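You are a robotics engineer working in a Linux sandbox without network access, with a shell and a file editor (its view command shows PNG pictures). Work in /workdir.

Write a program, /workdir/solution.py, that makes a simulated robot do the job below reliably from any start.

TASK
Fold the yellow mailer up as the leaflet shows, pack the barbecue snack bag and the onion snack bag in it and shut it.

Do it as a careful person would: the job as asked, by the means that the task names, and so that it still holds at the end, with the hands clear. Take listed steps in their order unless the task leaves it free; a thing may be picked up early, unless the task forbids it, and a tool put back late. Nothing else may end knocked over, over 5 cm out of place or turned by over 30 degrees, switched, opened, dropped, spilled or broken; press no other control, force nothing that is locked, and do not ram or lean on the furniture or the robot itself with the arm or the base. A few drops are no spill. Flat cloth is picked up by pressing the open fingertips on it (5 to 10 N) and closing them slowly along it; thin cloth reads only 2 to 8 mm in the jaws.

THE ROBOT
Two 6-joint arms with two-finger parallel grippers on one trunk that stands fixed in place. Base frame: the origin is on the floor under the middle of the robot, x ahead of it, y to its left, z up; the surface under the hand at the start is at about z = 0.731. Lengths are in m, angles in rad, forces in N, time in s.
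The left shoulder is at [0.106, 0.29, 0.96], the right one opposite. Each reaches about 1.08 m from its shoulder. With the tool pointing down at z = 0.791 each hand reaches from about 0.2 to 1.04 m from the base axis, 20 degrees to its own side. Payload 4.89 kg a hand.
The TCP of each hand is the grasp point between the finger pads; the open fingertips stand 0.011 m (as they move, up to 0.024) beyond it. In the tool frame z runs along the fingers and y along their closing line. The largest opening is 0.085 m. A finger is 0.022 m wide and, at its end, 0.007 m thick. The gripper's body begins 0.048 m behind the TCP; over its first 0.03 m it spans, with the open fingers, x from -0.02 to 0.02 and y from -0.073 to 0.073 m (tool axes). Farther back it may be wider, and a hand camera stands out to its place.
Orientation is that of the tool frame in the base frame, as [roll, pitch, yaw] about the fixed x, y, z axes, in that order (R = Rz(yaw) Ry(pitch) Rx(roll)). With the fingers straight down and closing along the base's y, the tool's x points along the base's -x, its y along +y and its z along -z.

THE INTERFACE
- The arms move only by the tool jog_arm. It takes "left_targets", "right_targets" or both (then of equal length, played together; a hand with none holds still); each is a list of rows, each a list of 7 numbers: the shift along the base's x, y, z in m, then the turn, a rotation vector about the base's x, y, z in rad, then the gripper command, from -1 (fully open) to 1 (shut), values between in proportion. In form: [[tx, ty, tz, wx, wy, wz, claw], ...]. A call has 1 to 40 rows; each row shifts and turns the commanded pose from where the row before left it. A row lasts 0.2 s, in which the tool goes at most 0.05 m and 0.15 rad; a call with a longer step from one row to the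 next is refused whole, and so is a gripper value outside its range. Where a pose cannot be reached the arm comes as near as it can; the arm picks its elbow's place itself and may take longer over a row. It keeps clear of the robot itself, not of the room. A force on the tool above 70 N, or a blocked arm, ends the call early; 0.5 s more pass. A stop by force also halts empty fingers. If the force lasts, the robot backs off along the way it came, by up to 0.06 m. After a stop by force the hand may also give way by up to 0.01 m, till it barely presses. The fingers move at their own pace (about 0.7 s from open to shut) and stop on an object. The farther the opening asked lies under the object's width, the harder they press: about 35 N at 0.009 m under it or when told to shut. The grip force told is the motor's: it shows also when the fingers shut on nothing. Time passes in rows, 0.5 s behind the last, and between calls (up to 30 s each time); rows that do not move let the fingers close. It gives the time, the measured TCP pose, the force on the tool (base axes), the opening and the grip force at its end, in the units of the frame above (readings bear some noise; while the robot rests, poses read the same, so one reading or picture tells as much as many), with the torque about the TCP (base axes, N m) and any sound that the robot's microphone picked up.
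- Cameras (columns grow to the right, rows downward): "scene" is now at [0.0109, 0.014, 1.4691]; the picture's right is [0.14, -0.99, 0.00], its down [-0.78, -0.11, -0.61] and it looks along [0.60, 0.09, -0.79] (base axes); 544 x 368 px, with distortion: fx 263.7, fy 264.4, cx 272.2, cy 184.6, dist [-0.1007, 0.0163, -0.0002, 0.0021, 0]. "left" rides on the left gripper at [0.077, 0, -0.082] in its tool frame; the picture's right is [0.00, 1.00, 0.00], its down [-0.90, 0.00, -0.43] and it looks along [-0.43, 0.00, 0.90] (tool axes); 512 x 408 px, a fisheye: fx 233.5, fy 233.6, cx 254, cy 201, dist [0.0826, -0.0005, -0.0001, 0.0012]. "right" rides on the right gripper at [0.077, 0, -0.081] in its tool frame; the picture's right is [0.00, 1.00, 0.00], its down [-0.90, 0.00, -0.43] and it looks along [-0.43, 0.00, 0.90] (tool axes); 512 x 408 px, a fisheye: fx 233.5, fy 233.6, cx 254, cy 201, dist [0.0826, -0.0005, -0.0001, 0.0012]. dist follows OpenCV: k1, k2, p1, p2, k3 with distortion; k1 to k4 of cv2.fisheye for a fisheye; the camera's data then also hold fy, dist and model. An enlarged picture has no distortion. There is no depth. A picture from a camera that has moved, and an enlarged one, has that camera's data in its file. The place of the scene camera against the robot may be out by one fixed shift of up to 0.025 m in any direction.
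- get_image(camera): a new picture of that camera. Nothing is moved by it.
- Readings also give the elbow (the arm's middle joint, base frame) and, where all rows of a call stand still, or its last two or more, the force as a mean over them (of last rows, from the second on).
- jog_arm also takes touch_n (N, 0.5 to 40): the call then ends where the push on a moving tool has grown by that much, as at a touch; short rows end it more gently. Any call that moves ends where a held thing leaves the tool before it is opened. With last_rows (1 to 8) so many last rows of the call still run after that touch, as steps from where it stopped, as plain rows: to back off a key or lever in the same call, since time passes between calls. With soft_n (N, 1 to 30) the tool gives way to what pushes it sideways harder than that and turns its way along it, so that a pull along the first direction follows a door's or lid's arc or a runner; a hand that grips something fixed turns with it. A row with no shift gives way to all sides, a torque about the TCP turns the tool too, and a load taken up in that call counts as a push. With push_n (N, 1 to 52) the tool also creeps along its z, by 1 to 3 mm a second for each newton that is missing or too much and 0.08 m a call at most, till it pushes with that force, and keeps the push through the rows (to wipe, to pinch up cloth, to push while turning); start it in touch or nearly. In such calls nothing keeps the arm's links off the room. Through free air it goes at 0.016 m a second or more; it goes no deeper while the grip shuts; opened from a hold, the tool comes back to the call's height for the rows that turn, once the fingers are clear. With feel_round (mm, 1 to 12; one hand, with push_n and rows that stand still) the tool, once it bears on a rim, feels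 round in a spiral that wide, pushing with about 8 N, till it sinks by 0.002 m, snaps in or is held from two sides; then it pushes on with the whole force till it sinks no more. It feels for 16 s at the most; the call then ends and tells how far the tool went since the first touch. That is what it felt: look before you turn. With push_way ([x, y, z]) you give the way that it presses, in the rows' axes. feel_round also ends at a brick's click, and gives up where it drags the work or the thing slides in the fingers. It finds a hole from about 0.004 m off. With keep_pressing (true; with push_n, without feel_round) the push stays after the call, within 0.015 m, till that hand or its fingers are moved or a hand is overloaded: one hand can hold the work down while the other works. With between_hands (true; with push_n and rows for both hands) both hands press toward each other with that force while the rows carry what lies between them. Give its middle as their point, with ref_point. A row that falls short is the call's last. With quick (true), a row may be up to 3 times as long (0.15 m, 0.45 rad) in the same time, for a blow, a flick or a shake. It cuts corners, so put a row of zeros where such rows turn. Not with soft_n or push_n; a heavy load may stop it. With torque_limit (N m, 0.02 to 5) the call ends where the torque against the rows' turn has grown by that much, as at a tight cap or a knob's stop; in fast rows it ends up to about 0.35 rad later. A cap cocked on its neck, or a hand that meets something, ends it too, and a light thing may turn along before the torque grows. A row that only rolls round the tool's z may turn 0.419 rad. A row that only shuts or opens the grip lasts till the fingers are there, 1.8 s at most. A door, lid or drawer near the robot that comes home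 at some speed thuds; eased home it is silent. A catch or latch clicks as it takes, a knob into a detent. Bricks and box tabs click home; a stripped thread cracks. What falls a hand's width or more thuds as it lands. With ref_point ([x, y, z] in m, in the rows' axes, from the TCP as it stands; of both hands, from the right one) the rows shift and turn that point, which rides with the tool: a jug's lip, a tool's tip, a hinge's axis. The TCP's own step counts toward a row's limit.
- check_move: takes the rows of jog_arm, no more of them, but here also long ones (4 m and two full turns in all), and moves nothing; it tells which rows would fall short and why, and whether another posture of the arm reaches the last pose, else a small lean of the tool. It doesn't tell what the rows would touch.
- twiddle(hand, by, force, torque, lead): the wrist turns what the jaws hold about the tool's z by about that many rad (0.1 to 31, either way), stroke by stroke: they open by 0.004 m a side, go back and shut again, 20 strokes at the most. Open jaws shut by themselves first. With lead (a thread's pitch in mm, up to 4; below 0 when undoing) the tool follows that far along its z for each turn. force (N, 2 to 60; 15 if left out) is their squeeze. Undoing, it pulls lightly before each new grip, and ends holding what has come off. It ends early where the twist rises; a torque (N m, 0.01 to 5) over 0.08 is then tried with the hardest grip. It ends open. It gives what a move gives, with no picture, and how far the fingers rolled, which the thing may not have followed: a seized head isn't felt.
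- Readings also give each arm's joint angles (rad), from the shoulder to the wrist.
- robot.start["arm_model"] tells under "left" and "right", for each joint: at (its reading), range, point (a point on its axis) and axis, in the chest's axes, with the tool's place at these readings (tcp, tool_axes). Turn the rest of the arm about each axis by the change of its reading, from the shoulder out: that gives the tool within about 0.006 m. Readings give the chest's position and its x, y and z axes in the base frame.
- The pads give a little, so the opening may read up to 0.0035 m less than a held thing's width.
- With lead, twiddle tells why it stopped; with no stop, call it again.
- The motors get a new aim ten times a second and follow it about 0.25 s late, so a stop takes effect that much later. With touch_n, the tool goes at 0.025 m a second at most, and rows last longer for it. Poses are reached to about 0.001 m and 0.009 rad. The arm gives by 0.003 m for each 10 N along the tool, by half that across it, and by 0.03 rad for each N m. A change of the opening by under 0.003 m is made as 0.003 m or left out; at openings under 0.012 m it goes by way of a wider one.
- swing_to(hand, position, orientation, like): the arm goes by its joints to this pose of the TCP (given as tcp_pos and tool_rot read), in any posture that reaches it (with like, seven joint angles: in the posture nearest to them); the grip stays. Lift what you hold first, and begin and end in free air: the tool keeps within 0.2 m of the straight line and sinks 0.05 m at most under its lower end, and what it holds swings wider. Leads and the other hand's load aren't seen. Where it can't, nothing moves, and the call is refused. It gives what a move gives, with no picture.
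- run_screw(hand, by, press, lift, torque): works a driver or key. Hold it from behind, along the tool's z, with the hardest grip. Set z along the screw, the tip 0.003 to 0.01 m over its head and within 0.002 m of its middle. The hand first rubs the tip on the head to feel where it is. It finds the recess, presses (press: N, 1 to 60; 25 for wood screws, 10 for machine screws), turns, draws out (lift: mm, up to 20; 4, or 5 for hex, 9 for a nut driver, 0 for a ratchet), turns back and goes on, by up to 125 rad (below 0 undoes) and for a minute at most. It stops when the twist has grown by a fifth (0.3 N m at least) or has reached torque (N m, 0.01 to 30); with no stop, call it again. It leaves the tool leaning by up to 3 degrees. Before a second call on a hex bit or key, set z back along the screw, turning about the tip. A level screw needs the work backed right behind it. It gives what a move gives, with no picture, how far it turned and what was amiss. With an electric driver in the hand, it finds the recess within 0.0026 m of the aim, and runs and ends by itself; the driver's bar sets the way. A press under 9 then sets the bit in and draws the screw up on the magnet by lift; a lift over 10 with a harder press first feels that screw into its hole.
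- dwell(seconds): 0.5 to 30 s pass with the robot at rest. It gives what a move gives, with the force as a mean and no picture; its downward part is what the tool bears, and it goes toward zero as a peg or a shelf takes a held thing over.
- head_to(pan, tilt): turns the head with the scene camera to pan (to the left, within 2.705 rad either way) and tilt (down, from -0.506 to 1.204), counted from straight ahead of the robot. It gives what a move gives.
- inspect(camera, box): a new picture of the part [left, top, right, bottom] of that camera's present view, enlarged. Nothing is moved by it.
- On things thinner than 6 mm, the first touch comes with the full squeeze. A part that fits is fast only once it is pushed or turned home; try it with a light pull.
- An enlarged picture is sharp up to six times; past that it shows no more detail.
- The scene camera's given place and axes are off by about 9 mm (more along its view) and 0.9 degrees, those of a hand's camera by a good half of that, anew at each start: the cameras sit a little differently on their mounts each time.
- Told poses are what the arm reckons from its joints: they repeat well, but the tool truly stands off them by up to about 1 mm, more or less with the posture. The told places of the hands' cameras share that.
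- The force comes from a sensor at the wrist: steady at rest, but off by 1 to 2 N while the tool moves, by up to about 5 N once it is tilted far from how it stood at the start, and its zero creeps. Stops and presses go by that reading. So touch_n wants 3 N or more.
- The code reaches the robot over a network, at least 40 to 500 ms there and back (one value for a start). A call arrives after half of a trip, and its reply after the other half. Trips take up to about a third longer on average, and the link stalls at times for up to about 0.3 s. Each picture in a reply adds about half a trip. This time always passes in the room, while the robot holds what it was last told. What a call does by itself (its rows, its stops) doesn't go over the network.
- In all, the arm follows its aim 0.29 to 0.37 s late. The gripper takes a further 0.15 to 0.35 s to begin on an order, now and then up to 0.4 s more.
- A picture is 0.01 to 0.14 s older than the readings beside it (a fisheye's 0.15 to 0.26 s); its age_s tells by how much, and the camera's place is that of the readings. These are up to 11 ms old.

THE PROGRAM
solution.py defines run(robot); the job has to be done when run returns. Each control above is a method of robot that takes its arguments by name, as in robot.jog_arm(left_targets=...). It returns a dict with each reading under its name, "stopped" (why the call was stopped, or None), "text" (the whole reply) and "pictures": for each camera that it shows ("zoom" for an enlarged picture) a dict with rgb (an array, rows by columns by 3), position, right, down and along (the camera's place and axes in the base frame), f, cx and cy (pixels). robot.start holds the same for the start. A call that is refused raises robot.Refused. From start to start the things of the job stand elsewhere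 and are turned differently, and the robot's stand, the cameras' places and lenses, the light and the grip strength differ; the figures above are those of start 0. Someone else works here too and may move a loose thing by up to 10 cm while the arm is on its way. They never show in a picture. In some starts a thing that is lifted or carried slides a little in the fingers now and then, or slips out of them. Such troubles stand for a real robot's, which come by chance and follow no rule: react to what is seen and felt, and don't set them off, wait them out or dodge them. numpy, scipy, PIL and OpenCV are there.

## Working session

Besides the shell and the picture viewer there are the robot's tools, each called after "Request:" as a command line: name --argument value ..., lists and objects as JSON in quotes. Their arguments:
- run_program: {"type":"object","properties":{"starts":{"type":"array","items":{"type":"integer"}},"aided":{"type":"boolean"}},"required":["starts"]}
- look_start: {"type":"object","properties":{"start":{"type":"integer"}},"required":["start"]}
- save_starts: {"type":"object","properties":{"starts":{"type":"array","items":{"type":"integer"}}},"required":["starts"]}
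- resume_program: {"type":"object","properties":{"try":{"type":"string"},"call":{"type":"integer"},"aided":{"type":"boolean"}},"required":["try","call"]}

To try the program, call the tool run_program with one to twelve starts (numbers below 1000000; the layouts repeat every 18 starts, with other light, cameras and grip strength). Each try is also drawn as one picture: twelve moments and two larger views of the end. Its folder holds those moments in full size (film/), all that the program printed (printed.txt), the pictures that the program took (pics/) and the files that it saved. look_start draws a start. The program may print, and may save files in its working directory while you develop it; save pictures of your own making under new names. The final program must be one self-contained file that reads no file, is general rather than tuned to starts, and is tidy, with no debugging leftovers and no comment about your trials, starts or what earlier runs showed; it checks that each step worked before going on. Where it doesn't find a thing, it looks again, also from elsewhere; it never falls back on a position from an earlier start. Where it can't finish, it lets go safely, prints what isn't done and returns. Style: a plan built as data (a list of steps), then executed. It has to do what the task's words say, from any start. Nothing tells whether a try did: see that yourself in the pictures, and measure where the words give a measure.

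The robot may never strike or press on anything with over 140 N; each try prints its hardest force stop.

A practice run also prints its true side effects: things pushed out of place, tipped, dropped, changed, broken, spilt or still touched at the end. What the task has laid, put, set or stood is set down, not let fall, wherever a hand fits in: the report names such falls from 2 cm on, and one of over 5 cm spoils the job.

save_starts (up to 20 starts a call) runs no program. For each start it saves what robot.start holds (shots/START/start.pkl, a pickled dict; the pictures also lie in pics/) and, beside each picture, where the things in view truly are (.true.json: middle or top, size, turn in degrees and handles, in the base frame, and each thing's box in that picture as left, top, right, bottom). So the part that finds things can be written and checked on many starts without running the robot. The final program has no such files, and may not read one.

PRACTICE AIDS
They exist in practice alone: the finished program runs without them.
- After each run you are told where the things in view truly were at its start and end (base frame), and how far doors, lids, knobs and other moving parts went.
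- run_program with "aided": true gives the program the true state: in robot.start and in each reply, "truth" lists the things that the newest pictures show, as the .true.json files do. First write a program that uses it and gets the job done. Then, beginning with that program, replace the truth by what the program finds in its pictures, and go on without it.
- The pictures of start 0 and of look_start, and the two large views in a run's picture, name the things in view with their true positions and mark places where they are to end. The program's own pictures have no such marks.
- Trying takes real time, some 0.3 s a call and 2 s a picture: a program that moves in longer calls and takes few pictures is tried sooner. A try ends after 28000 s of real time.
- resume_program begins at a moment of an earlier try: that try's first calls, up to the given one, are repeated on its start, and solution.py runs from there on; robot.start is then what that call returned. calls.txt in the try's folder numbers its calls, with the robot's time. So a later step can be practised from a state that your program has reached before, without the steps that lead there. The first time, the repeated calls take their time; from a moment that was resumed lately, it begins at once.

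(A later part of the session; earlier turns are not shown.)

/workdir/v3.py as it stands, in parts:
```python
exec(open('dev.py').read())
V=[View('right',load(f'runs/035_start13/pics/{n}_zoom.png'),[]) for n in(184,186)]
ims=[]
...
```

Request:
run_program --starts '[200,201,202,203,204,205,206,207,208,209]'

```text
start 200: the program ran to its end; ended at 726 s after 365 calls; force stops 0; side effects: none; picture: runs/080_start200/film.png
truly, at the start (base frame, m): yellow mailer middle [0.688, -0.054, 0.729], turned -110.0 degrees; barbecue snack bag middle [0.522, -0.384, 0.794], turned -105.0 degrees; yellow mailer inside top [0.692, -0.056, 0.73], turned -110.0 degrees; onion snack bag middle [0.586, -0.401, 0.794], turned -105.0 degrees; wooden bag holder middle [0.554, -0.392, 0.752], turned -105.0 degrees; yellow mailer front wall middle [0.603, -0.022, 0.729], turned to 0.0 degrees (shut 90.0, open 0.0); yellow mailer left front ear middle [0.642, 0.079, 0.729], turned to -0.0 degrees (shut 90.0, open 0.0); yellow mailer right front ear middle [0.566, -0.124, 0.729], turned to -0.0 degrees (shut 90.0, open 0.0); yellow mailer left outer wall middle [0.731, 0.06, 0.729], turned to -0.0 degrees (shut 90.0, open 0.0); yellow mailer right inner wall middle [0.619, -0.24, 0.729], turned to 0.0 degrees (shut 90.0, open 0.0); yellow mailer right outer wall middle [0.646, -0.168, 0.729], turned to -0.0 degrees (shut 90.0, open 0.0); yellow mailer left wall top middle [0.744, 0.096, 0.729], turned to 0.0 degrees (shut 90.0, open 0.0); bag spout middle [0.719, -0.613, 0.761], turned -104.0 degrees; yellow mailer right wall top middle [0.632, -0.204, 0.729], turned to 0.0 degrees (shut 90.0, open 0.0); yellow mailer left inner wall middle [0.758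, 0.131, 0.729], turned to 0.0 degrees (shut 90.0, open 0.0); yellow mailer back wall middle [0.775, -0.086, 0.729], turned to -0.0 degrees (shut 90.0, open 0.0)
truly, at the end (base frame, m): yellow mailer middle [0.663, 0.147, 0.729], turned -89.0 degrees; wooden bag holder middle [0.554, -0.392, 0.752], turned -105.0 degrees; yellow mailer left wall top middle [0.662, 0.231, 0.801], turned to 89.4 degrees (shut 90.0, open 0.0); yellow mailer left outer wall middle [0.662, 0.233, 0.765], turned to 89.6 degrees (shut 90.0, open 0.0); yellow mailer left lid wing middle [0.663, 0.225, 0.771], turned to 89.2 degrees (shut 90.0, open 0.0); yellow mailer left inner wall middle [0.662, 0.228, 0.765], turned to 90.0 degrees (shut 90.0, open 0.0); yellow mailer left front ear middle [0.631, 0.23, 0.763], turned to 89.5 degrees (shut 90.0, open 0.0); yellow mailer lid middle [0.663, 0.147, 0.799], turned to 91.1 degrees (shut 90.0, open 0.0); yellow mailer back wall middle [0.719, 0.148, 0.765], turned to 91.0 degrees (shut 90.0, open 0.0); yellow mailer tuck flap middle [0.609, 0.146, 0.764], turned to 88.6 degrees (shut 90.0, open 0.0); yellow mailer front wall middle [0.607, 0.146, 0.764], turned to 89.3 degrees (shut 90.0, open 0.0); yellow mailer right wall top middle [0.664, 0.063, 0.801], turned to 88.2 degrees (shut 90.0, open 0.0); yellow mailer right front ear middle [0.633, 0.063, 0.763], turned to 89.5 degrees (shut 90.0, open 0.0); yellow mailer right outer wall middle [0.664, 0.061, 0.765], turned to 89.6 degrees (shut 90.0, open 0.0); yellow mailer right lid wing middle [0.665, 0.069, 0.771], turned to 89.3 degrees (shut 90.0, open 0.0); bag spout middle [0.719, -0.613, 0.761], turned -104.0 degrees
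truly, parts that move: yellow mailer front wall turns from 90 (shut) to 0 (open) degrees: 0 at the start, 0 to 149.1 on the way, 89.3 at the end; yellow mailer left front ear turns from 90 (shut) to 0 (open) degrees: -0 at the start, -27 to 147.1 on the way, 89.5 at the end; yellow mailer right front ear turns from 90 (shut) to 0 (open) degrees: -0 at the start, -27 to 143.9 on the way, 89.5 at the end; yellow mailer left outer wall turns from 90 (shut) to 0 (open) degrees: -0 at the start, -0 to 90.3 on the way, 89.6 at the end; yellow mailer right inner wall turns from 90 (shut) to 0 (open) degrees: 0 at the start, 0 to 100.4 on the way, 91.2 at the end; yellow mailer right outer wall turns from 90 (shut) to 0 (open) degrees: -0 at the start, -0 to 90.3 on the way, 89.6 at the end; yellow mailer left wall top turns from 90 (shut) to 0 (open) degrees: 0 at the start, 0 to 104.1 on the way, 89.4 at the end; yellow mailer right wall top turns from 90 (shut) to 0 (open) degrees: 0 at the start, 0 to 101.7 on the way, 88.2 at the end
The mailer is folded up, packed and shut.

start 201: the program ran to its end; ended at 979 s after 447 calls; force stops 0; side effects: none; picture: runs/080_start201/film.png
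truly, at the start (base frame, m): yellow mailer middle [0.744, -0.02, 0.724], turned -153.0 degrees; barbecue snack bag middle [0.598, -0.313, 0.79], turned -88.0 degrees; yellow mailer inside top [0.746, -0.024, 0.725], turned -153.0 degrees; onion snack bag middle [0.664, -0.31, 0.79], turned -88.0 degrees; wooden bag holder middle [0.631, -0.312, 0.747], turned -88.0 degrees; yellow mailer right front ear middle [0.607, 0.011, 0.724], turned to -0.0 degrees (shut 90.0, open 0.0); yellow mailer front wall middle [0.702, 0.061, 0.724], turned to 0.0 degrees (shut 90.0, open 0.0); yellow mailer right lid wing middle [0.734, -0.231, 0.724], turned to 0.0 degrees (shut 90.0, open 0.0); yellow mailer right outer wall middle [0.636, -0.076, 0.724], turned to -0.0 degrees (shut 90.0, open 0.0); yellow mailer right wall top middle [0.601, -0.093, 0.724], turned to 0.0 degrees (shut 90.0, open 0.0); bag spout middle [0.777, -0.511, 0.756], turned -103.0 degrees; yellow mailer right inner wall middle [0.568, -0.11, 0.724], turned to 0.0 degrees (shut 90.0, open 0.0); yellow mailer right back ear middle [0.689, -0.15, 0.724], turned to 0.0 degrees (shut 90.0, open 0.0); yellow mailer left front ear middle [0.8, 0.11, 0.724], turned to -0.0 degrees (shut 90.0, open 0.0); spacer sleeve middle [0.816, -0.592, 0.79], turned -103.0 degrees; yellow mailer lid middle [0.827, -0.183, 0.724], turned to 0.0 degrees (shut 90.0, open 0.0)
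truly, at the end (base frame, m): yellow mailer middle [0.688, 0.145, 0.724], turned -89.0 degrees; wooden bag holder middle [0.631, -0.312, 0.747], turned -88.0 degrees; yellow mailer left wall top middle [0.686, 0.229, 0.796], turned to 88.7 degrees (shut 90.0, open 0.0); yellow mailer left outer wall middle [0.686, 0.231, 0.76], turned to 89.6 degrees (shut 90.0, open 0.0); yellow mailer left lid wing middle [0.687, 0.223, 0.767], turned to 89.2 degrees (shut 90.0, open 0.0); yellow mailer left inner wall middle [0.686, 0.226, 0.761], turned to 90.7 degrees (shut 90.0, open 0.0); yellow mailer left front ear middle [0.655, 0.228, 0.759], turned to 89.5 degrees (shut 90.0, open 0.0); yellow mailer lid middle [0.688, 0.145, 0.794], turned to 91.1 degrees (shut 90.0, open 0.0); yellow mailer back wall middle [0.743, 0.146, 0.76], turned to 91.0 degrees (shut 90.0, open 0.0); bag spout middle [0.777, -0.511, 0.756], turned -103.0 degrees; yellow mailer tuck flap middle [0.633, 0.144, 0.759], turned to 88.5 degrees (shut 90.0, open 0.0); yellow mailer front wall middle [0.631, 0.144, 0.76], turned to 89.3 degrees (shut 90.0, open 0.0); yellow mailer right wall top middle [0.689, 0.061, 0.796], turned to 88.3 degrees (shut 90.0, open 0.0); yellow mailer right front ear middle [0.658, 0.061, 0.759], turned to 89.5 degrees (shut 90.0, open 0.0); yellow mailer right outer wall middle [0.689, 0.059, 0.76], turned to 89.6 degrees (shut 90.0, open 0.0); yellow mailer right lid wing middle [0.69, 0.067, 0.767], turned to 89.3 degrees (shut 90.0, open 0.0)
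truly, parts that move: yellow mailer right front ear turns from 90 (shut) to 0 (open) degrees: -0 at the start, -19 to 143.1 on the way, 89.5 at the end; yellow mailer front wall turns from 90 (shut) to 0 (open) degrees: 0 at the start, 0 to 146.4 on the way, 89.3 at the end; yellow mailer right lid wing turns from 90 (shut) to 0 (open) degrees: 0 at the start, -0.2 to 154.9 on the way, 89.3 at the end; yellow mailer right outer wall turns from 90 (shut) to 0 (open) degrees: -0 at the start, -0 to 90.3 on the way, 89.6 at the end; yellow mailer right wall top turns from 90 (shut) to 0 (open) degrees: 0 at the start, 0 to 97.3 on the way, 88.3 at the end; yellow mailer right inner wall turns from 90 (shut) to 0 (open) degrees: 0 at the start, 0 to 97.5 on the way, 91.1 at the end; yellow mailer right back ear turns from 90 (shut) to 0 (open) degrees: 0 at the start, -9.5 to 153.2 on the way, 90.3 at the end; yellow mailer left front ear turns from 90 (shut) to 0 (open) degrees: -0 at the start, -19 to 141.9 on the way, 89.5 at the end
raise the back wall: the card has not come to its angle
pack the onion snack bag: the bag has slipped out
The mailer is folded up, packed and shut.

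start 202: the program ran to its end; ended at 851 s after 447 calls; force stops 0; side effects: none; picture: runs/080_start202/film.png
truly, at the start (base frame, m): yellow mailer middle [0.637, 0.327, 0.735], turned -80.0 degrees; barbecue snack bag middle [0.721, -0.083, 0.801], turned 37.0 degrees; yellow mailer inside top [0.641, 0.327, 0.736], turned -80.0 degrees; onion snack bag middle [0.682, -0.03, 0.801], turned 37.0 degrees; yellow mailer left front ear middle [0.528, 0.417, 0.735], turned to -0.0 degrees (shut 90.0, open 0.0); yellow mailer left outer wall middle [0.615, 0.447, 0.735], turned to -0.0 degrees (shut 90.0, open 0.0); yellow mailer front wall middle [0.547, 0.31, 0.735], turned to 0.0 degrees (shut 90.0, open 0.0); yellow mailer left wall top middle [0.608, 0.484, 0.735], turned to 0.0 degrees (shut 90.0, open 0.0); yellow mailer left inner wall middle [0.601, 0.521, 0.735], turned to 0.0 degrees (shut 90.0, open 0.0); yellow mailer left back ear middle [0.706, 0.449, 0.735], turned to 0.0 degrees (shut 90.0, open 0.0); yellow mailer back wall middle [0.727, 0.343, 0.735], turned to -0.0 degrees (shut 90.0, open 0.0); yellow mailer right front ear middle [0.567, 0.204, 0.735], turned to -0.0 degrees (shut 90.0, open 0.0); yellow mailer right outer wall middle [0.659, 0.207, 0.735], turned to -0.0 degrees (shut 90.0, open 0.0); wooden bag holder middle [0.702, -0.056, 0.758], turned 37.0 degrees; yellow mailer right back ear middle [0.745, 0.236, 0.735], turned to 0.0 degrees (shut 90.0, open 0.0); yellow mailer left lid wing middle [0.798, 0.463, 0.735], turned to 0.0 degrees (shut 90.0, open 0.0)
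truly, at the end (base frame, m): yellow mailer middle [0.549, 0.279, 0.735], turned -94.0 degrees; wooden bag holder middle [0.702, -0.056, 0.758], turned 37.0 degrees; yellow mailer left wall top middle [0.555, 0.363, 0.807], turned to 88.1 degrees (shut 90.0, open 0.0); yellow mailer right wall top middle [0.543, 0.196, 0.807], turned to 88.4 degrees (shut 90.0, open 0.0); yellow mailer left front ear middle [0.523, 0.365, 0.769], turned to 89.5 degrees (shut 90.0, open 0.0); yellow mailer left outer wall middle [0.555, 0.365, 0.771], turned to 89.6 degrees (shut 90.0, open 0.0); yellow mailer left lid wing middle [0.555, 0.355, 0.778], turned to 94.1 degrees (shut 90.0, open 0.0); yellow mailer left inner wall middle [0.555, 0.36, 0.772], turned to 91.3 degrees (shut 90.0, open 0.0); yellow mailer right outer wall middle [0.543, 0.194, 0.771], turned to 89.6 degrees (shut 90.0, open 0.0); yellow mailer right lid wing middle [0.544, 0.202, 0.777], turned to 89.3 degrees (shut 90.0, open 0.0); yellow mailer right inner wall middle [0.543, 0.199, 0.772], turned to 91.1 degrees (shut 90.0, open 0.0); yellow mailer right front ear middle [0.512, 0.198, 0.769], turned to 89.5 degrees (shut 90.0, open 0.0); yellow mailer lid middle [0.549, 0.279, 0.805], turned to 91.1 degrees (shut 90.0, open 0.0); yellow mailer front wall middle [0.493, 0.283, 0.77], turned to 89.3 degrees (shut 90.0, open 0.0); yellow mailer tuck flap middle [0.495, 0.283, 0.77], turned to 88.6 degrees (shut 90.0, open 0.0); yellow mailer back wall middle [0.604, 0.276, 0.771], turned to 91.0 degrees (shut 90.0, open 0.0)
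truly, parts that move: yellow mailer left front ear turns from 90 (shut) to 0 (open) degrees: -0 at the start, -26.6 to 148.7 on the way, 89.5 at the end; yellow mailer left outer wall turns from 90 (shut) to 0 (open) degrees: -0 at the start, -0 to 90.3 on the way, 89.6 at the end; yellow mailer front wall turns from 90 (shut) to 0 (open) degrees: 0 at the start, 0 to 149 on the way, 89.3 at the end; yellow mailer left wall top turns from 90 (shut) to 0 (open) degrees: 0 at the start, 0 to 104.1 on the way, 88.1 at the end; yellow mailer left inner wall turns from 90 (shut) to 0 (open) degrees: 0 at the start, 0 to 105.9 on the way, 91.3 at the end; yellow mailer left back ear turns from 90 (shut) to 0 (open) degrees: 0 at the start, -13.1 to 154 on the way, 89.5 at the end; yellow mailer back wall turns from 90 (shut) to 0 (open) degrees: -0 at the start, -0 to 146.9 on the way, 91 at the end; yellow mailer right front ear turns from 90 (shut) to 0 (open) degrees: -0 at the start, -26.6 to 144.9 on the way, 89.5 at the end
pack the barbecue snack bag: the bag has slipped out
The mailer is folded up, packed and shut.

start 203: the program ran to its end; ended at 911 s after 462 calls; force stops 0; side effects: none; picture: runs/080_start203/film.png
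truly, at the start (base frame, m): yellow mailer middle [0.576, 0.213, 0.721], turned -23.0 degrees; barbecue snack bag middle [0.714, -0.085, 0.787], turned 5.0 degrees; yellow mailer inside top [0.578, 0.217, 0.722], turned -23.0 degrees; onion snack bag middle [0.708, -0.019, 0.787], turned 5.0 degrees; wooden bag holder middle [0.711, -0.052, 0.744], turned 5.0 degrees; bag spout middle [0.831, -0.185, 0.753], turned -79.0 degrees; yellow mailer left back ear middle [0.511, 0.338, 0.721], turned to 0.0 degrees (shut 90.0, open 0.0); yellow mailer left lid wing middle [0.55, 0.423, 0.721], turned to 0.0 degrees (shut 90.0, open 0.0); yellow mailer back wall middle [0.612, 0.298, 0.721], turned to -0.0 degrees (shut 90.0, open 0.0); yellow mailer lid middle [0.647, 0.382, 0.721], turned to 0.0 degrees (shut 90.0, open 0.0); yellow mailer left outer wall middle [0.464, 0.26, 0.721], turned to -0.0 degrees (shut 90.0, open 0.0); spacer sleeve middle [0.899, -0.244, 0.788], turned -79.0 degrees; yellow mailer left wall top middle [0.428, 0.275, 0.721], turned to -0.0 degrees (shut 90.0, open 0.0); yellow mailer tuck flap middle [0.68, 0.463, 0.721], turned to -0.0 degrees (shut 90.0, open 0.0); yellow mailer left inner wall middle [0.393, 0.29, 0.721], turned to 0.0 degrees (shut 90.0, open 0.0); yellow mailer right back ear middle [0.711, 0.255, 0.721], turned to 0.0 degrees (shut 90.0, open 0.0)
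truly, at the end (base frame, m): yellow mailer middle [0.548, 0.261, 0.721], turned -96.0 degrees; yellow mailer right wall top middle [0.539, 0.178, 0.793], turned to 88.4 degrees (shut 90.0, open 0.0); wooden bag holder middle [0.711, -0.052, 0.744], turned 5.0 degrees; yellow mailer left wall top middle [0.557, 0.344, 0.793], turned to 89.7 degrees (shut 90.0, open 0.0); yellow mailer left front ear middle [0.525, 0.348, 0.756], turned to 89.5 degrees (shut 90.0, open 0.0); yellow mailer right outer wall middle [0.539, 0.176, 0.758], turned to 89.6 degrees (shut 90.0, open 0.0); yellow mailer right lid wing middle [0.54, 0.184, 0.764], turned to 89.3 degrees (shut 90.0, open 0.0); yellow mailer right inner wall middle [0.54, 0.181, 0.758], turned to 91.0 degrees (shut 90.0, open 0.0); yellow mailer left outer wall middle [0.557, 0.347, 0.758], turned to 89.6 degrees (shut 90.0, open 0.0); yellow mailer left lid wing middle [0.557, 0.338, 0.764], turned to 89.2 degrees (shut 90.0, open 0.0); yellow mailer right front ear middle [0.508, 0.181, 0.756], turned to 89.5 degrees (shut 90.0, open 0.0); yellow mailer left inner wall middle [0.556, 0.342, 0.758], turned to 89.7 degrees (shut 90.0, open 0.0); yellow mailer lid middle [0.548, 0.261, 0.791], turned to 91.1 degrees (shut 90.0, open 0.0); yellow mailer front wall middle [0.492, 0.267, 0.757], turned to 89.3 degrees (shut 90.0, open 0.0); yellow mailer tuck flap middle [0.494, 0.267, 0.756], turned to 88.6 degrees (shut 90.0, open 0.0); yellow mailer back wall middle [0.603, 0.255, 0.757], turned to 91.1 degrees (shut 90.0, open 0.0)
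truly, parts that move: yellow mailer left back ear turns from 90 (shut) to 0 (open) degrees: 0 at the start, -9 to 152.8 on the way, 89.5 at the end; yellow mailer left lid wing turns from 90 (shut) to 0 (open) degrees: 0 at the start, -0.2 to 158.8 on the way, 89.2 at the end; yellow mailer back wall turns from 90 (shut) to 0 (open) degrees: -0 at the start, -0 to 145 on the way, 91.1 at the end; yellow mailer lid turns from 90 (shut) to 0 (open) degrees: 0 at the start, -0.2 to 91.1 on the way, 91.1 at the end; yellow mailer left outer wall turns from 90 (shut) to 0 (open) degrees: -0 at the start, -0.3 to 90.3 on the way, 89.6 at the end; yellow mailer left wall top turns from 90 (shut) to 0 (open) degrees: -0 at the start, -0 to 104 on the way, 89.7 at the end; yellow mailer tuck flap turns from 90 (shut) to 0 (open) degrees: -0 at the start, -0 to 114.7 on the way, 88.6 at the end; yellow mailer left inner wall turns from 90 (shut) to 0 (open) degrees: 0 at the start, 0 to 104.8 on the way, 89.7 at the end
roll the left side wall in and lock it: the mailer does not come to its place
The mailer is folded up, packed and shut.

start 204: the program ran to its end; ended at 825 s after 382 calls; force stops 0; side effects: none; picture: runs/080_start204/film.png
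truly, at the start (base frame, m): yellow mailer middle [0.712, 0.141, 0.736], turned -157.0 degrees; barbecue snack bag middle [0.683, -0.22, 0.801], turned 139.0 degrees; yellow mailer inside top [0.713, 0.138, 0.737], turned -157.0 degrees; onion snack bag middle [0.64, -0.27, 0.801], turned 139.0 degrees; wooden bag holder middle [0.662, -0.245, 0.759], turned 139.0 degrees; bag spout middle [0.824, -0.407, 0.768], turned -96.0 degrees; spacer sleeve middle [0.872, -0.482, 0.802], turned -96.0 degrees; yellow mailer right front ear middle [0.577, 0.183, 0.736], turned to -0.0 degrees (shut 90.0, open 0.0); yellow mailer tuck flap middle [0.816, -0.108, 0.736], turned to -0.0 degrees (shut 90.0, open 0.0); yellow mailer right lid wing middle [0.686, -0.068, 0.736], turned to 0.0 degrees (shut 90.0, open 0.0); yellow mailer right wall top middle [0.564, 0.08, 0.736], turned to -0.0 degrees (shut 90.0, open 0.0); yellow mailer right outer wall middle [0.599, 0.094, 0.736], turned to -0.0 degrees (shut 90.0, open 0.0); yellow mailer right inner wall middle [0.529, 0.065, 0.736], turned to 0.0 degrees (shut 90.0, open 0.0); yellow mailer front wall middle [0.676, 0.226, 0.736], turned to 0.0 degrees (shut 90.0, open 0.0); yellow mailer lid middle [0.782, -0.027, 0.736], turned to 0.0 degrees (shut 90.0, open 0.0); yellow mailer right back ear middle [0.647, 0.016, 0.736], turned to 0.0 degrees (shut 90.0, open 0.0)
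truly, at the end (base frame, m): wooden bag holder middle [0.662, -0.245, 0.759], turned 139.0 degrees; yellow mailer left wall top middle [0.692, 0.222, 0.808], turned to 88.7 degrees (shut 90.0, open 0.0); yellow mailer left outer wall middle [0.693, 0.224, 0.772], turned to 89.6 degrees (shut 90.0, open 0.0); yellow mailer left lid wing middle [0.689, 0.217, 0.778], turned to 89.2 degrees (shut 90.0, open 0.0); yellow mailer left inner wall middle [0.691, 0.22, 0.772], turned to 90.7 degrees (shut 90.0, open 0.0); yellow mailer right wall top middle [0.608, 0.078, 0.808], turned to 89.4 degrees (shut 90.0, open 0.0); yellow mailer lid middle [0.65, 0.15, 0.806], turned to 91.1 degrees (shut 90.0, open 0.0); yellow mailer front wall middle [0.601, 0.178, 0.771], turned to 89.3 degrees (shut 90.0, open 0.0); yellow mailer tuck flap middle [0.603, 0.177, 0.771], turned to 88.6 degrees (shut 90.0, open 0.0); yellow mailer right outer wall middle [0.607, 0.076, 0.772], turned to 89.6 degrees (shut 90.0, open 0.0); yellow mailer right lid wing middle [0.611, 0.082, 0.778], turned to 89.3 degrees (shut 90.0, open 0.0); yellow mailer right inner wall middle [0.609, 0.08, 0.772], turned to 90.1 degrees (shut 90.0, open 0.0); bag spout middle [0.824, -0.407, 0.768], turned -96.0 degrees; yellow mailer right front ear middle [0.581, 0.093, 0.77], turned to 89.5 degrees (shut 90.0, open 0.0); yellow mailer back wall middle [0.698, 0.122, 0.772], turned to 91.0 degrees (shut 90.0, open 0.0); spacer sleeve middle [0.872, -0.482, 0.802], turned -96.0 degrees
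truly, parts that move: yellow mailer right front ear turns from 90 (shut) to 0 (open) degrees: -0 at the start, -26.9 to 145.4 on the way, 89.5 at the end; yellow mailer tuck flap turns from 90 (shut) to 0 (open) degrees: -0 at the start, -0 to 114.2 on the way, 88.6 at the end; yellow mailer right lid wing turns from 90 (shut) to 0 (open) degrees: 0 at the start, -0.4 to 154.3 on the way, 89.3 at the end; yellow mailer right wall top turns from 90 (shut) to 0 (open) degrees: -0 at the start, -0 to 103.8 on the way, 89.4 at the end; yellow mailer right outer wall turns from 90 (shut) to 0 (open) degrees: -0 at the start, -0 to 90.4 on the way, 89.6 at the end; yellow mailer right inner wall turns from 90 (shut) to 0 (open) degrees: 0 at the start, 0 to 105.2 on the way, 90.1 at the end; yellow mailer front wall turns from 90 (shut) to 0 (open) degrees: 0 at the start, 0 to 149.1 on the way, 89.3 at the end; yellow mailer lid turns from 90 (shut) to 0 (open) degrees: 0 at the start, 0 to 91.1 on the way, 91.1 at the end
The mailer is folded up, packed and shut.

start 205: the program ran to its end; ended at 880 s after 390 calls; force stops 0; side effects: none; picture: runs/080_start205/film.png
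truly, at the start (base frame, m): yellow mailer middle [0.51, 0.191, 0.724], turned -106.0 degrees; barbecue snack bag middle [0.51, -0.145, 0.789], turned 85.0 degrees; yellow mailer inside top [0.514, 0.19, 0.725], turned -106.0 degrees; onion snack bag middle [0.444, -0.14, 0.789], turned 85.0 degrees; yellow mailer left wall top middle [0.555, 0.345, 0.724], turned to 0.0 degrees (shut 90.0, open 0.0); yellow mailer left back ear middle [0.627, 0.27, 0.724], turned to 0.0 degrees (shut 90.0, open 0.0); yellow mailer left inner wall middle [0.566, 0.381, 0.724], turned to 0.0 degrees (shut 90.0, open 0.0); yellow mailer left outer wall middle [0.544, 0.308, 0.724], turned to -0.0 degrees (shut 90.0, open 0.0); yellow mailer left lid wing middle [0.715, 0.24, 0.724], turned to 0.0 degrees (shut 90.0, open 0.0); yellow mailer left front ear middle [0.454, 0.321, 0.724], turned to -0.0 degrees (shut 90.0, open 0.0); yellow mailer back wall middle [0.598, 0.165, 0.724], turned to -0.0 degrees (shut 90.0, open 0.0); wooden bag holder middle [0.477, -0.143, 0.747], turned 85.0 degrees; yellow mailer lid middle [0.685, 0.14, 0.724], turned to -0.0 degrees (shut 90.0, open 0.0); yellow mailer front wall middle [0.422, 0.217, 0.724], turned to 0.0 degrees (shut 90.0, open 0.0); bag spout middle [0.672, -0.33, 0.756], turned -95.0 degrees; yellow mailer right inner wall middle [0.454, 0.001, 0.724], turned to 0.0 degrees (shut 90.0, open 0.0)
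truly, at the end (base frame, m): wooden bag holder middle [0.477, -0.143, 0.747], turned 85.0 degrees; yellow mailer left wall top middle [0.555, 0.365, 0.796], turned to 89.3 degrees (shut 90.0, open 0.0); yellow mailer left outer wall middle [0.555, 0.367, 0.76], turned to 89.6 degrees (shut 90.0, open 0.0); yellow mailer left lid wing middle [0.554, 0.359, 0.766], turned to 89.2 degrees (shut 90.0, open 0.0); yellow mailer left inner wall middle [0.554, 0.362, 0.76], turned to 90.2 degrees (shut 90.0, open 0.0); bag spout middle [0.672, -0.33, 0.756], turned -95.0 degrees; yellow mailer lid middle [0.532, 0.285, 0.794], turned to 91.1 degrees (shut 90.0, open 0.0); yellow mailer front wall middle [0.478, 0.3, 0.759], turned to 89.3 degrees (shut 90.0, open 0.0); yellow mailer tuck flap middle [0.48, 0.299, 0.759], turned to 88.6 degrees (shut 90.0, open 0.0); yellow mailer back wall middle [0.586, 0.27, 0.76], turned to 91.1 degrees (shut 90.0, open 0.0); yellow mailer right wall top middle [0.51, 0.204, 0.796], turned to 88.4 degrees (shut 90.0, open 0.0); yellow mailer right lid wing middle [0.512, 0.209, 0.766], turned to 89.3 degrees (shut 90.0, open 0.0); yellow mailer right front ear middle [0.479, 0.212, 0.758], turned to 89.5 degrees (shut 90.0, open 0.0); yellow mailer right inner wall middle [0.511, 0.207, 0.76], turned to 91.0 degrees (shut 90.0, open 0.0)
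truly, parts that move: yellow mailer left wall top turns from 90 (shut) to 0 (open) degrees: 0 at the start, 0 to 104.1 on the way, 89.3 at the end; yellow mailer left back ear turns from 90 (shut) to 0 (open) degrees: 0 at the start, -11.2 to 154.4 on the way, 89.5 at the end; yellow mailer left inner wall turns from 90 (shut) to 0 (open) degrees: 0 at the start, 0 to 95.8 on the way, 90.2 at the end; yellow mailer left outer wall turns from 90 (shut) to 0 (open) degrees: -0 at the start, -0 to 90.3 on the way, 89.6 at the end; yellow mailer left lid wing turns from 90 (shut) to 0 (open) degrees: 0 at the start, -0.2 to 155.7 on the way, 89.2 at the end; yellow mailer left front ear turns from 90 (shut) to 0 (open) degrees: -0 at the start, -26 to 151.4 on the way, 89.5 at the end; yellow mailer back wall turns from 90 (shut) to 0 (open) degrees: -0 at the start, -0 to 146 on the way, 91.1 at the end; yellow mailer lid turns from 90 (shut) to 0 (open) degrees: -0 at the start, -0.1 to 91.1 on the way, 91.1 at the end
The mailer is folded up, packed and shut.

start 206: the program ran to its end; ended at 975 s after 438 calls; force stops 0; side effects: none; picture: runs/080_start206/film.png
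truly, at the start (base frame, m): yellow mailer middle [0.79, 0.195, 0.732], turned -140.0 degrees; barbecue snack bag middle [0.678, -0.162, 0.798], turned 135.0 degrees; yellow mailer inside top [0.792, 0.192, 0.733], turned -140.0 degrees; onion snack bag middle [0.631, -0.209, 0.798], turned 135.0 degrees; yellow mailer right front ear middle [0.649, 0.194, 0.732], turned to -0.0 degrees (shut 90.0, open 0.0); yellow mailer front wall middle [0.731, 0.265, 0.732], turned to 0.0 degrees (shut 90.0, open 0.0); wooden bag holder middle [0.655, -0.185, 0.755], turned 135.0 degrees; yellow mailer left front ear middle [0.815, 0.333, 0.732], turned to -0.0 degrees (shut 90.0, open 0.0); yellow mailer right outer wall middle [0.696, 0.116, 0.732], turned to -0.0 degrees (shut 90.0, open 0.0); yellow mailer right wall top middle [0.667, 0.092, 0.732], turned to 0.0 degrees (shut 90.0, open 0.0); yellow mailer right inner wall middle [0.638, 0.068, 0.732], turned to 0.0 degrees (shut 90.0, open 0.0); yellow mailer left outer wall middle [0.883, 0.273, 0.732], turned to -0.0 degrees (shut 90.0, open 0.0); yellow mailer left wall top middle [0.913, 0.298, 0.732], turned to 0.0 degrees (shut 90.0, open 0.0); yellow mailer right back ear middle [0.765, 0.056, 0.732], turned to 0.0 degrees (shut 90.0, open 0.0); yellow mailer back wall middle [0.849, 0.124, 0.732], turned to -0.0 degrees (shut 90.0, open 0.0); yellow mailer left inner wall middle [0.942, 0.322, 0.732], turned to 0.0 degrees (shut 90.0, open 0.0)
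truly, at the end (base frame, m): yellow mailer middle [0.671, 0.183, 0.732], turned -110.0 degrees; wooden bag holder middle [0.655, -0.185, 0.755], turned 135.0 degrees; yellow mailer left wall top middle [0.699, 0.262, 0.804], turned to 89.0 degrees (shut 90.0, open 0.0); yellow mailer left front ear middle [0.669, 0.272, 0.767], turned to 89.5 degrees (shut 90.0, open 0.0); yellow mailer left outer wall middle [0.699, 0.264, 0.768], turned to 89.6 degrees (shut 90.0, open 0.0); yellow mailer left lid wing middle [0.697, 0.256, 0.775], turned to 89.2 degrees (shut 90.0, open 0.0); yellow mailer left inner wall middle [0.698, 0.259, 0.769], turned to 90.4 degrees (shut 90.0, open 0.0); bag spout middle [0.801, -0.422, 0.764], turned -100.0 degrees; yellow mailer lid middle [0.67, 0.183, 0.802], turned to 91.1 degrees (shut 90.0, open 0.0); yellow mailer front wall middle [0.617, 0.202, 0.768], turned to 89.3 degrees (shut 90.0, open 0.0); yellow mailer tuck flap middle [0.619, 0.201, 0.767], turned to 88.6 degrees (shut 90.0, open 0.0); yellow mailer back wall middle [0.723, 0.165, 0.768], turned to 91.1 degrees (shut 90.0, open 0.0); spacer sleeve middle [0.843, -0.501, 0.799], turned -100.0 degrees; yellow mailer right wall top middle [0.642, 0.104, 0.804], turned to 88.1 degrees (shut 90.0, open 0.0); yellow mailer right outer wall middle [0.642, 0.102, 0.768], turned to 89.6 degrees (shut 90.0, open 0.0); yellow mailer right lid wing middle [0.645, 0.11, 0.775], turned to 89.3 degrees (shut 90.0, open 0.0)
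truly, parts that move: yellow mailer right front ear turns from 90 (shut) to 0 (open) degrees: -0 at the start, -24.9 to 143.3 on the way, 89.5 at the end; yellow mailer front wall turns from 90 (shut) to 0 (open) degrees: 0 at the start, 0 to 148.4 on the way, 89.3 at the end; yellow mailer left front ear turns from 90 (shut) to 0 (open) degrees: -0 at the start, -24.9 to 147.5 on the way, 89.5 at the end; yellow mailer right outer wall turns from 90 (shut) to 0 (open) degrees: -0 at the start, -0 to 90.3 on the way, 89.6 at the end; yellow mailer right wall top turns from 90 (shut) to 0 (open) degrees: 0 at the start, 0 to 88.1 on the way, 88.1 at the end; yellow mailer right inner wall turns from 90 (shut) to 0 (open) degrees: 0 at the start, 0 to 103.4 on the way, 91.3 at the end; yellow mailer left outer wall turns from 90 (shut) to 0 (open) degrees: -0 at the start, -0.1 to 90.3 on the way, 89.6 at the end; yellow mailer left wall top turns from 90 (shut) to 0 (open) degrees: 0 at the start, 0 to 103.8 on the way, 89 at the end
raise the back wall: the card has not come to its angle
The mailer is folded up, packed and shut.

start 207: the program ran to its end; ended at 807 s after 377 calls; force stops 0; side effects: none; picture: runs/080_start207/film.png
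truly, at the start (base frame, m): yellow mailer middle [0.711, 0.075, 0.727], turned -128.0 degrees; barbecue snack bag middle [0.726, -0.293, 0.792], turned 33.0 degrees; yellow mailer inside top [0.715, 0.072, 0.728], turned -128.0 degrees; onion snack bag middle [0.689, -0.238, 0.792], turned 33.0 degrees; wooden bag holder middle [0.708, -0.265, 0.75], turned 33.0 degrees; bag spout middle [0.79, -0.463, 0.759], turned -102.0 degrees; yellow mailer front wall middle [0.639, 0.131, 0.727], turned to 0.0 degrees (shut 90.0, open 0.0); yellow mailer left front ear middle [0.706, 0.216, 0.727], turned to -0.0 degrees (shut 90.0, open 0.0); yellow mailer right lid wing middle [0.792, -0.121, 0.727], turned to 0.0 degrees (shut 90.0, open 0.0); yellow mailer right front ear middle [0.574, 0.044, 0.727], turned to -0.0 degrees (shut 90.0, open 0.0); spacer sleeve middle [0.83, -0.543, 0.793], turned -102.0 degrees; yellow mailer right inner wall middle [0.59, -0.082, 0.727], turned to 0.0 degrees (shut 90.0, open 0.0); yellow mailer right back ear middle [0.716, -0.066, 0.727], turned to 0.0 degrees (shut 90.0, open 0.0); yellow mailer left outer wall middle [0.786, 0.171, 0.727], turned to -0.0 degrees (shut 90.0, open 0.0); yellow mailer right wall top middle [0.613, -0.052, 0.727], turned to 0.0 degrees (shut 90.0, open 0.0); yellow mailer right outer wall middle [0.637, -0.022, 0.727], turned to -0.0 degrees (shut 90.0, open 0.0)
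truly, at the end (base frame, m): yellow mailer middle [0.684, 0.204, 0.727], turned -101.0 degrees; wooden bag holder middle [0.708, -0.265, 0.75], turned 33.0 degrees; yellow mailer left wall top middle [0.699, 0.286, 0.799], turned to 88.7 degrees (shut 90.0, open 0.0); yellow mailer left outer wall middle [0.7, 0.289, 0.763], turned to 89.6 degrees (shut 90.0, open 0.0); yellow mailer left lid wing middle [0.699, 0.281, 0.769], turned to 89.2 degrees (shut 90.0, open 0.0); yellow mailer left inner wall middle [0.699, 0.284, 0.763], turned to 90.7 degrees (shut 90.0, open 0.0); yellow mailer left front ear middle [0.668, 0.292, 0.761], turned to 89.5 degrees (shut 90.0, open 0.0); yellow mailer lid middle [0.684, 0.204, 0.797], turned to 91.1 degrees (shut 90.0, open 0.0); bag spout middle [0.79, -0.463, 0.759], turned -102.0 degrees; yellow mailer front wall middle [0.628, 0.215, 0.762], turned to 89.3 degrees (shut 90.0, open 0.0); yellow mailer tuck flap middle [0.63, 0.214, 0.762], turned to 88.6 degrees (shut 90.0, open 0.0); yellow mailer back wall middle [0.738, 0.194, 0.763], turned to 91.1 degrees (shut 90.0, open 0.0); spacer sleeve middle [0.83, -0.543, 0.793], turned -102.0 degrees; yellow mailer right wall top middle [0.668, 0.122, 0.799], turned to 89.1 degrees (shut 90.0, open 0.0); yellow mailer right lid wing middle [0.67, 0.128, 0.769], turned to 89.3 degrees (shut 90.0, open 0.0); yellow mailer right inner wall middle [0.669, 0.125, 0.763], turned to 90.4 degrees (shut 90.0, open 0.0)
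truly, parts that move: yellow mailer front wall turns from 90 (shut) to 0 (open) degrees: 0 at the start, 0 to 149.8 on the way, 89.3 at the end; yellow mailer left front ear turns from 90 (shut) to 0 (open) degrees: -0 at the start, -27.7 to 146.3 on the way, 89.5 at the end; yellow mailer right lid wing turns from 90 (shut) to 0 (open) degrees: 0 at the start, -0.3 to 153.2 on the way, 89.3 at the end; yellow mailer right front ear turns from 90 (shut) to 0 (open) degrees: -0 at the start, -27.7 to 146.4 on the way, 89.5 at the end; yellow mailer right inner wall turns from 90 (shut) to 0 (open) degrees: 0 at the start, 0 to 95.6 on the way, 90.4 at the end; yellow mailer right back ear turns from 90 (shut) to 0 (open) degrees: 0 at the start, -11 to 151.9 on the way, 89.5 at the end; yellow mailer left outer wall turns from 90 (shut) to 0 (open) degrees: -0 at the start, -0 to 90.3 on the way, 89.6 at the end; yellow mailer right wall top turns from 90 (shut) to 0 (open) degrees: 0 at the start, 0 to 104 on the way, 89.1 at the end
The mailer is folded up, packed and shut.

start 208: the program ran to its end; ended at 762 s after 373 calls; force stops 0; side effects: none; picture: runs/080_start208/film.png
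truly, at the start (base frame, m): yellow mailer middle [0.619, 0.138, 0.738], turned 148.0 degrees; barbecue snack bag middle [0.681, -0.176, 0.804], turned 123.0 degrees; yellow mailer inside top [0.617, 0.134, 0.739], turned 148.0 degrees; onion snack bag middle [0.625, -0.211, 0.804], turned 123.0 degrees; yellow mailer right front ear middle [0.575, 0.272, 0.738], turned to -0.0 degrees (shut 90.0, open 0.0); yellow mailer right outer wall middle [0.516, 0.203, 0.738], turned to -0.0 degrees (shut 90.0, open 0.0); yellow mailer right wall top middle [0.483, 0.223, 0.738], turned to -0.0 degrees (shut 90.0, open 0.0); yellow mailer right inner wall middle [0.451, 0.243, 0.738], turned to 0.0 degrees (shut 90.0, open 0.0); yellow mailer front wall middle [0.668, 0.215, 0.738], turned to 0.0 degrees (shut 90.0, open 0.0); yellow mailer right back ear middle [0.479, 0.119, 0.738], turned to 0.0 degrees (shut 90.0, open 0.0); wooden bag holder middle [0.653, -0.194, 0.761], turned 123.0 degrees; yellow mailer tuck flap middle [0.475, -0.092, 0.738], turned to -0.0 degrees (shut 90.0, open 0.0); yellow mailer back wall middle [0.57, 0.06, 0.738], turned to -0.0 degrees (shut 90.0, open 0.0); yellow mailer left lid wing middle [0.611, -0.073, 0.738], turned to 0.0 degrees (shut 90.0, open 0.0); yellow mailer lid middle [0.522, -0.017, 0.738], turned to 0.0 degrees (shut 90.0, open 0.0); yellow mailer left front ear middle [0.759, 0.157, 0.738], turned to -0.0 degrees (shut 90.0, open 0.0)
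truly, at the end (base frame, m): wooden bag holder middle [0.653, -0.194, 0.761], turned 123.0 degrees; yellow mailer left wall top middle [0.592, 0.307, 0.81], turned to 89.5 degrees (shut 90.0, open 0.0); yellow mailer left outer wall middle [0.593, 0.309, 0.774], turned to 89.6 degrees (shut 90.0, open 0.0); yellow mailer left lid wing middle [0.59, 0.301, 0.781], turned to 89.2 degrees (shut 90.0, open 0.0); yellow mailer left inner wall middle [0.591, 0.304, 0.775], turned to 89.9 degrees (shut 90.0, open 0.0); yellow mailer right wall top middle [0.526, 0.153, 0.81], turned to 88.0 degrees (shut 90.0, open 0.0); yellow mailer lid middle [0.559, 0.23, 0.808], turned to 91.1 degrees (shut 90.0, open 0.0); yellow mailer front wall middle [0.507, 0.252, 0.774], turned to 89.3 degrees (shut 90.0, open 0.0); yellow mailer tuck flap middle [0.509, 0.251, 0.773], turned to 88.6 degrees (shut 90.0, open 0.0); yellow mailer right outer wall middle [0.525, 0.151, 0.774], turned to 89.6 degrees (shut 90.0, open 0.0); yellow mailer right lid wing middle [0.529, 0.158, 0.781], turned to 89.3 degrees (shut 90.0, open 0.0); yellow mailer right inner wall middle [0.527, 0.156, 0.775], turned to 91.4 degrees (shut 90.0, open 0.0); yellow mailer right front ear middle [0.497, 0.165, 0.773], turned to 89.5 degrees (shut 90.0, open 0.0); bag spout middle [0.8, -0.33, 0.77], turned -88.0 degrees; yellow mailer back wall middle [0.61, 0.208, 0.774], turned to 91.1 degrees (shut 90.0, open 0.0)
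truly, parts that move: yellow mailer right front ear turns from 90 (shut) to 0 (open) degrees: -0 at the start, -29.5 to 139.6 on the way, 89.5 at the end; yellow mailer right outer wall turns from 90 (shut) to 0 (open) degrees: -0 at the start, -0 to 90.3 on the way, 89.6 at the end; yellow mailer right wall top turns from 90 (shut) to 0 (open) degrees: -0 at the start, -0 to 93.1 on the way, 88 at the end; yellow mailer right inner wall turns from 90 (shut) to 0 (open) degrees: 0 at the start, 0 to 100.6 on the way, 91.4 at the end; yellow mailer front wall turns from 90 (shut) to 0 (open) degrees: 0 at the start, 0 to 151 on the way, 89.3 at the end; yellow mailer right back ear turns from 90 (shut) to 0 (open) degrees: 0 at the start, -14.1 to 151.3 on the way, 89.5 at the end; yellow mailer tuck flap turns from 90 (shut) to 0 (open) degrees: -0 at the start, -0 to 117.9 on the way, 88.6 at the end; yellow mailer back wall turns from 90 (shut) to 0 (open) degrees: -0 at the start, -0 to 147.3 on the way, 91.1 at the end
The mailer is folded up, packed and shut.

start 209: the program ran to its end; ended at 747 s after 368 calls; force stops 0; side effects: none; picture: runs/080_start209/film.png
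truly, at the start (base frame, m): yellow mailer middle [0.587, 0.275, 0.724], turned -106.0 degrees; barbecue snack bag middle [0.64, -0.125, 0.79], turned 136.0 degrees; yellow mailer inside top [0.59, 0.274, 0.725], turned -106.0 degrees; onion snack bag middle [0.594, -0.173, 0.79], turned 136.0 degrees; wooden bag holder middle [0.617, -0.149, 0.747], turned 136.0 degrees; yellow mailer left inner wall middle [0.643, 0.465, 0.724], turned to 0.0 degrees (shut 90.0, open 0.0); yellow mailer left wall top middle [0.632, 0.428, 0.724], turned to 0.0 degrees (shut 90.0, open 0.0); yellow mailer left outer wall middle [0.621, 0.392, 0.724], turned to -0.0 degrees (shut 90.0, open 0.0); yellow mailer left back ear middle [0.704, 0.353, 0.724], turned to 0.0 degrees (shut 90.0, open 0.0); yellow mailer left front ear middle [0.531, 0.404, 0.724], turned to -0.0 degrees (shut 90.0, open 0.0); yellow mailer left lid wing middle [0.792, 0.323, 0.724], turned to 0.0 degrees (shut 90.0, open 0.0); yellow mailer back wall middle [0.675, 0.249, 0.724], turned to -0.0 degrees (shut 90.0, open 0.0); yellow mailer right inner wall middle [0.53, 0.085, 0.724], turned to 0.0 degrees (shut 90.0, open 0.0); yellow mailer front wall middle [0.499, 0.301, 0.724], turned to 0.0 degrees (shut 90.0, open 0.0); bag spout middle [0.809, -0.27, 0.756], turned -83.0 degrees; yellow mailer right wall top middle [0.541, 0.121, 0.724], turned to 0.0 degrees (shut 90.0, open 0.0)
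truly, at the end (base frame, m): wooden bag holder middle [0.617, -0.149, 0.747], turned 136.0 degrees; yellow mailer left wall top middle [0.562, 0.313, 0.797], turned to 89.2 degrees (shut 90.0, open 0.0); yellow mailer right wall top middle [0.487, 0.163, 0.797], turned to 88.9 degrees (shut 90.0, open 0.0); yellow mailer left lid wing middle [0.559, 0.308, 0.767], turned to 89.2 degrees (shut 90.0, open 0.0); yellow mailer left outer wall middle [0.563, 0.315, 0.761], turned to 89.6 degrees (shut 90.0, open 0.0); yellow mailer left inner wall middle [0.56, 0.311, 0.761], turned to 90.2 degrees (shut 90.0, open 0.0); yellow mailer right outer wall middle [0.486, 0.161, 0.761], turned to 89.6 degrees (shut 90.0, open 0.0); yellow mailer right lid wing middle [0.49, 0.168, 0.767], turned to 89.3 degrees (shut 90.0, open 0.0); yellow mailer right inner wall middle [0.488, 0.166, 0.761], turned to 90.5 degrees (shut 90.0, open 0.0); yellow mailer front wall middle [0.474, 0.264, 0.76], turned to 89.3 degrees (shut 90.0, open 0.0); yellow mailer tuck flap middle [0.475, 0.263, 0.759], turned to 88.6 degrees (shut 90.0, open 0.0); yellow mailer right front ear middle [0.459, 0.178, 0.759], turned to 89.5 degrees (shut 90.0, open 0.0); yellow mailer lid middle [0.524, 0.238, 0.794], turned to 91.1 degrees (shut 90.0, open 0.0); yellow mailer back wall middle [0.574, 0.214, 0.761], turned to 91.0 degrees (shut 90.0, open 0.0); bag spout middle [0.809, -0.27, 0.756], turned -83.0 degrees
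truly, parts that move: yellow mailer left inner wall turns from 90 (shut) to 0 (open) degrees: 0 at the start, 0 to 103.5 on the way, 90.2 at the end; yellow mailer left wall top turns from 90 (shut) to 0 (open) degrees: 0 at the start, 0 to 103.9 on the way, 89.2 at the end; yellow mailer left outer wall turns from 90 (shut) to 0 (open) degrees: -0 at the start, -0 to 90.4 on the way, 89.6 at the end; yellow mailer left back ear turns from 90 (shut) to 0 (open) degrees: 0 at the start, -13.2 to 156.1 on the way, 89.5 at the end; yellow mailer left front ear turns from 90 (shut) to 0 (open) degrees: -0 at the start, -27.2 to 146.4 on the way, 89.5 at the end; yellow mailer left lid wing turns from 90 (shut) to 0 (open) degrees: 0 at the start, -0.1 to 159.2 on the way, 89.2 at the end; yellow mailer back wall turns from 90 (shut) to 0 (open) degrees: -0 at the start, -0 to 147 on the way, 91 at the end; yellow mailer right inner wall turns from 90 (shut) to 0 (open) degrees: 0 at the start, 0 to 105.5 on the way, 90.5 at the end
The mailer is folded up, packed and shut.
```

```bash
cd /workdir && cp solution.py old/solution_080.py && cp -r src old/src_080 && cat mp.py && for s in 201 202; do ls runs/080_start$s/pics | grep png | grep -v left | tr '\n' ' ' | sed 's/_scene.png/s/g; s/_right.png/R/g; s/_zoom.png/z/g'; echo; done
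```

```text
import sys,glob,numpy as np
from PIL import Image
import cv2
d=glob.glob(f'runs/{sys.argv[1]}*')[0];fs=sorted(glob.glob(f'{d}/pics/*{sys.argv[2]}.png'))
idx=[int(x) for x in sys.argv[4:]] or range(len(fs));k=float(sys.argv[3])
ims=[cv2.resize(np.array(Image.open(fs[i]).convert('RGB')),None,fx=k,fy=k,interpolation=cv2.INTER_AREA) for i in idx];print(len(fs),[fs[i].split('/')[-1][:3] for i in idx])
cols=min(len(ims),int(2.2/k));h=max(i.shape[0] for i in ims);w=max(i.shape[1] for i in ims);W=np.zeros((h*-(-len(ims)//cols),w*cols,3),np.uint8)
for n,i in enumerate(ims): W[h*(n//cols):,w*(n%cols):][:i.shape[0],:i.shape[1]]=i
Image.fromarray(W).save('pics/m.png')
000R 000s 001s 005R 008R 010R 027z 028z 030s 031z 035z 046z 049z 060z 063z 070z 081z 083R 087z 097z 100z 105z 117z 119R 124z 126R 128z 136z 138z 145z 155z 157R 161z 169z 171z 177z 187z 189R 192z 198z 207z 209R 213z 220z 222z 228z 238z 240R 243z 250z 259z 261R 265z 270z 298z 300R 303z 308z 332z 334R 337z 344z 349z 350R 358z 359R 368z 369R 374z 375R 389z 390R 394z 395R 397z 398R 406z 407R 416z 417R 420z 426z 436z 438R 441z 447z 456z 458R 461z 465z 474z 476R 480z 487z 497z 499R 
000R 000s 001s 005R 007R 010R 027z 028z 029s 030z 034z 044z 046z 053z 064z 066R 070z 080z 082z 088z 100z 102R 106z 114z 117z 122z 131z 133R 137z 143z 153z 155R 159z 166z 169z 174z 184z 186R 190z 195z 204z 206R 210z 215z 239z 241R 244z 249z 273z 275R 278z 286z 290z 291R 303z 304R 313z 314R 318z 319R 322z 329z 330z 332R 335z 336R 338z 346z 347z 349R 352z 353R 364z 371z 376z 377R 386z 387R 392z 393R 406z 407R 415z 416R 419z 424z 433z 435R 438z 443z 451z 453R 456z 460z 470z 472R 475z 481z 493z 495R 
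```

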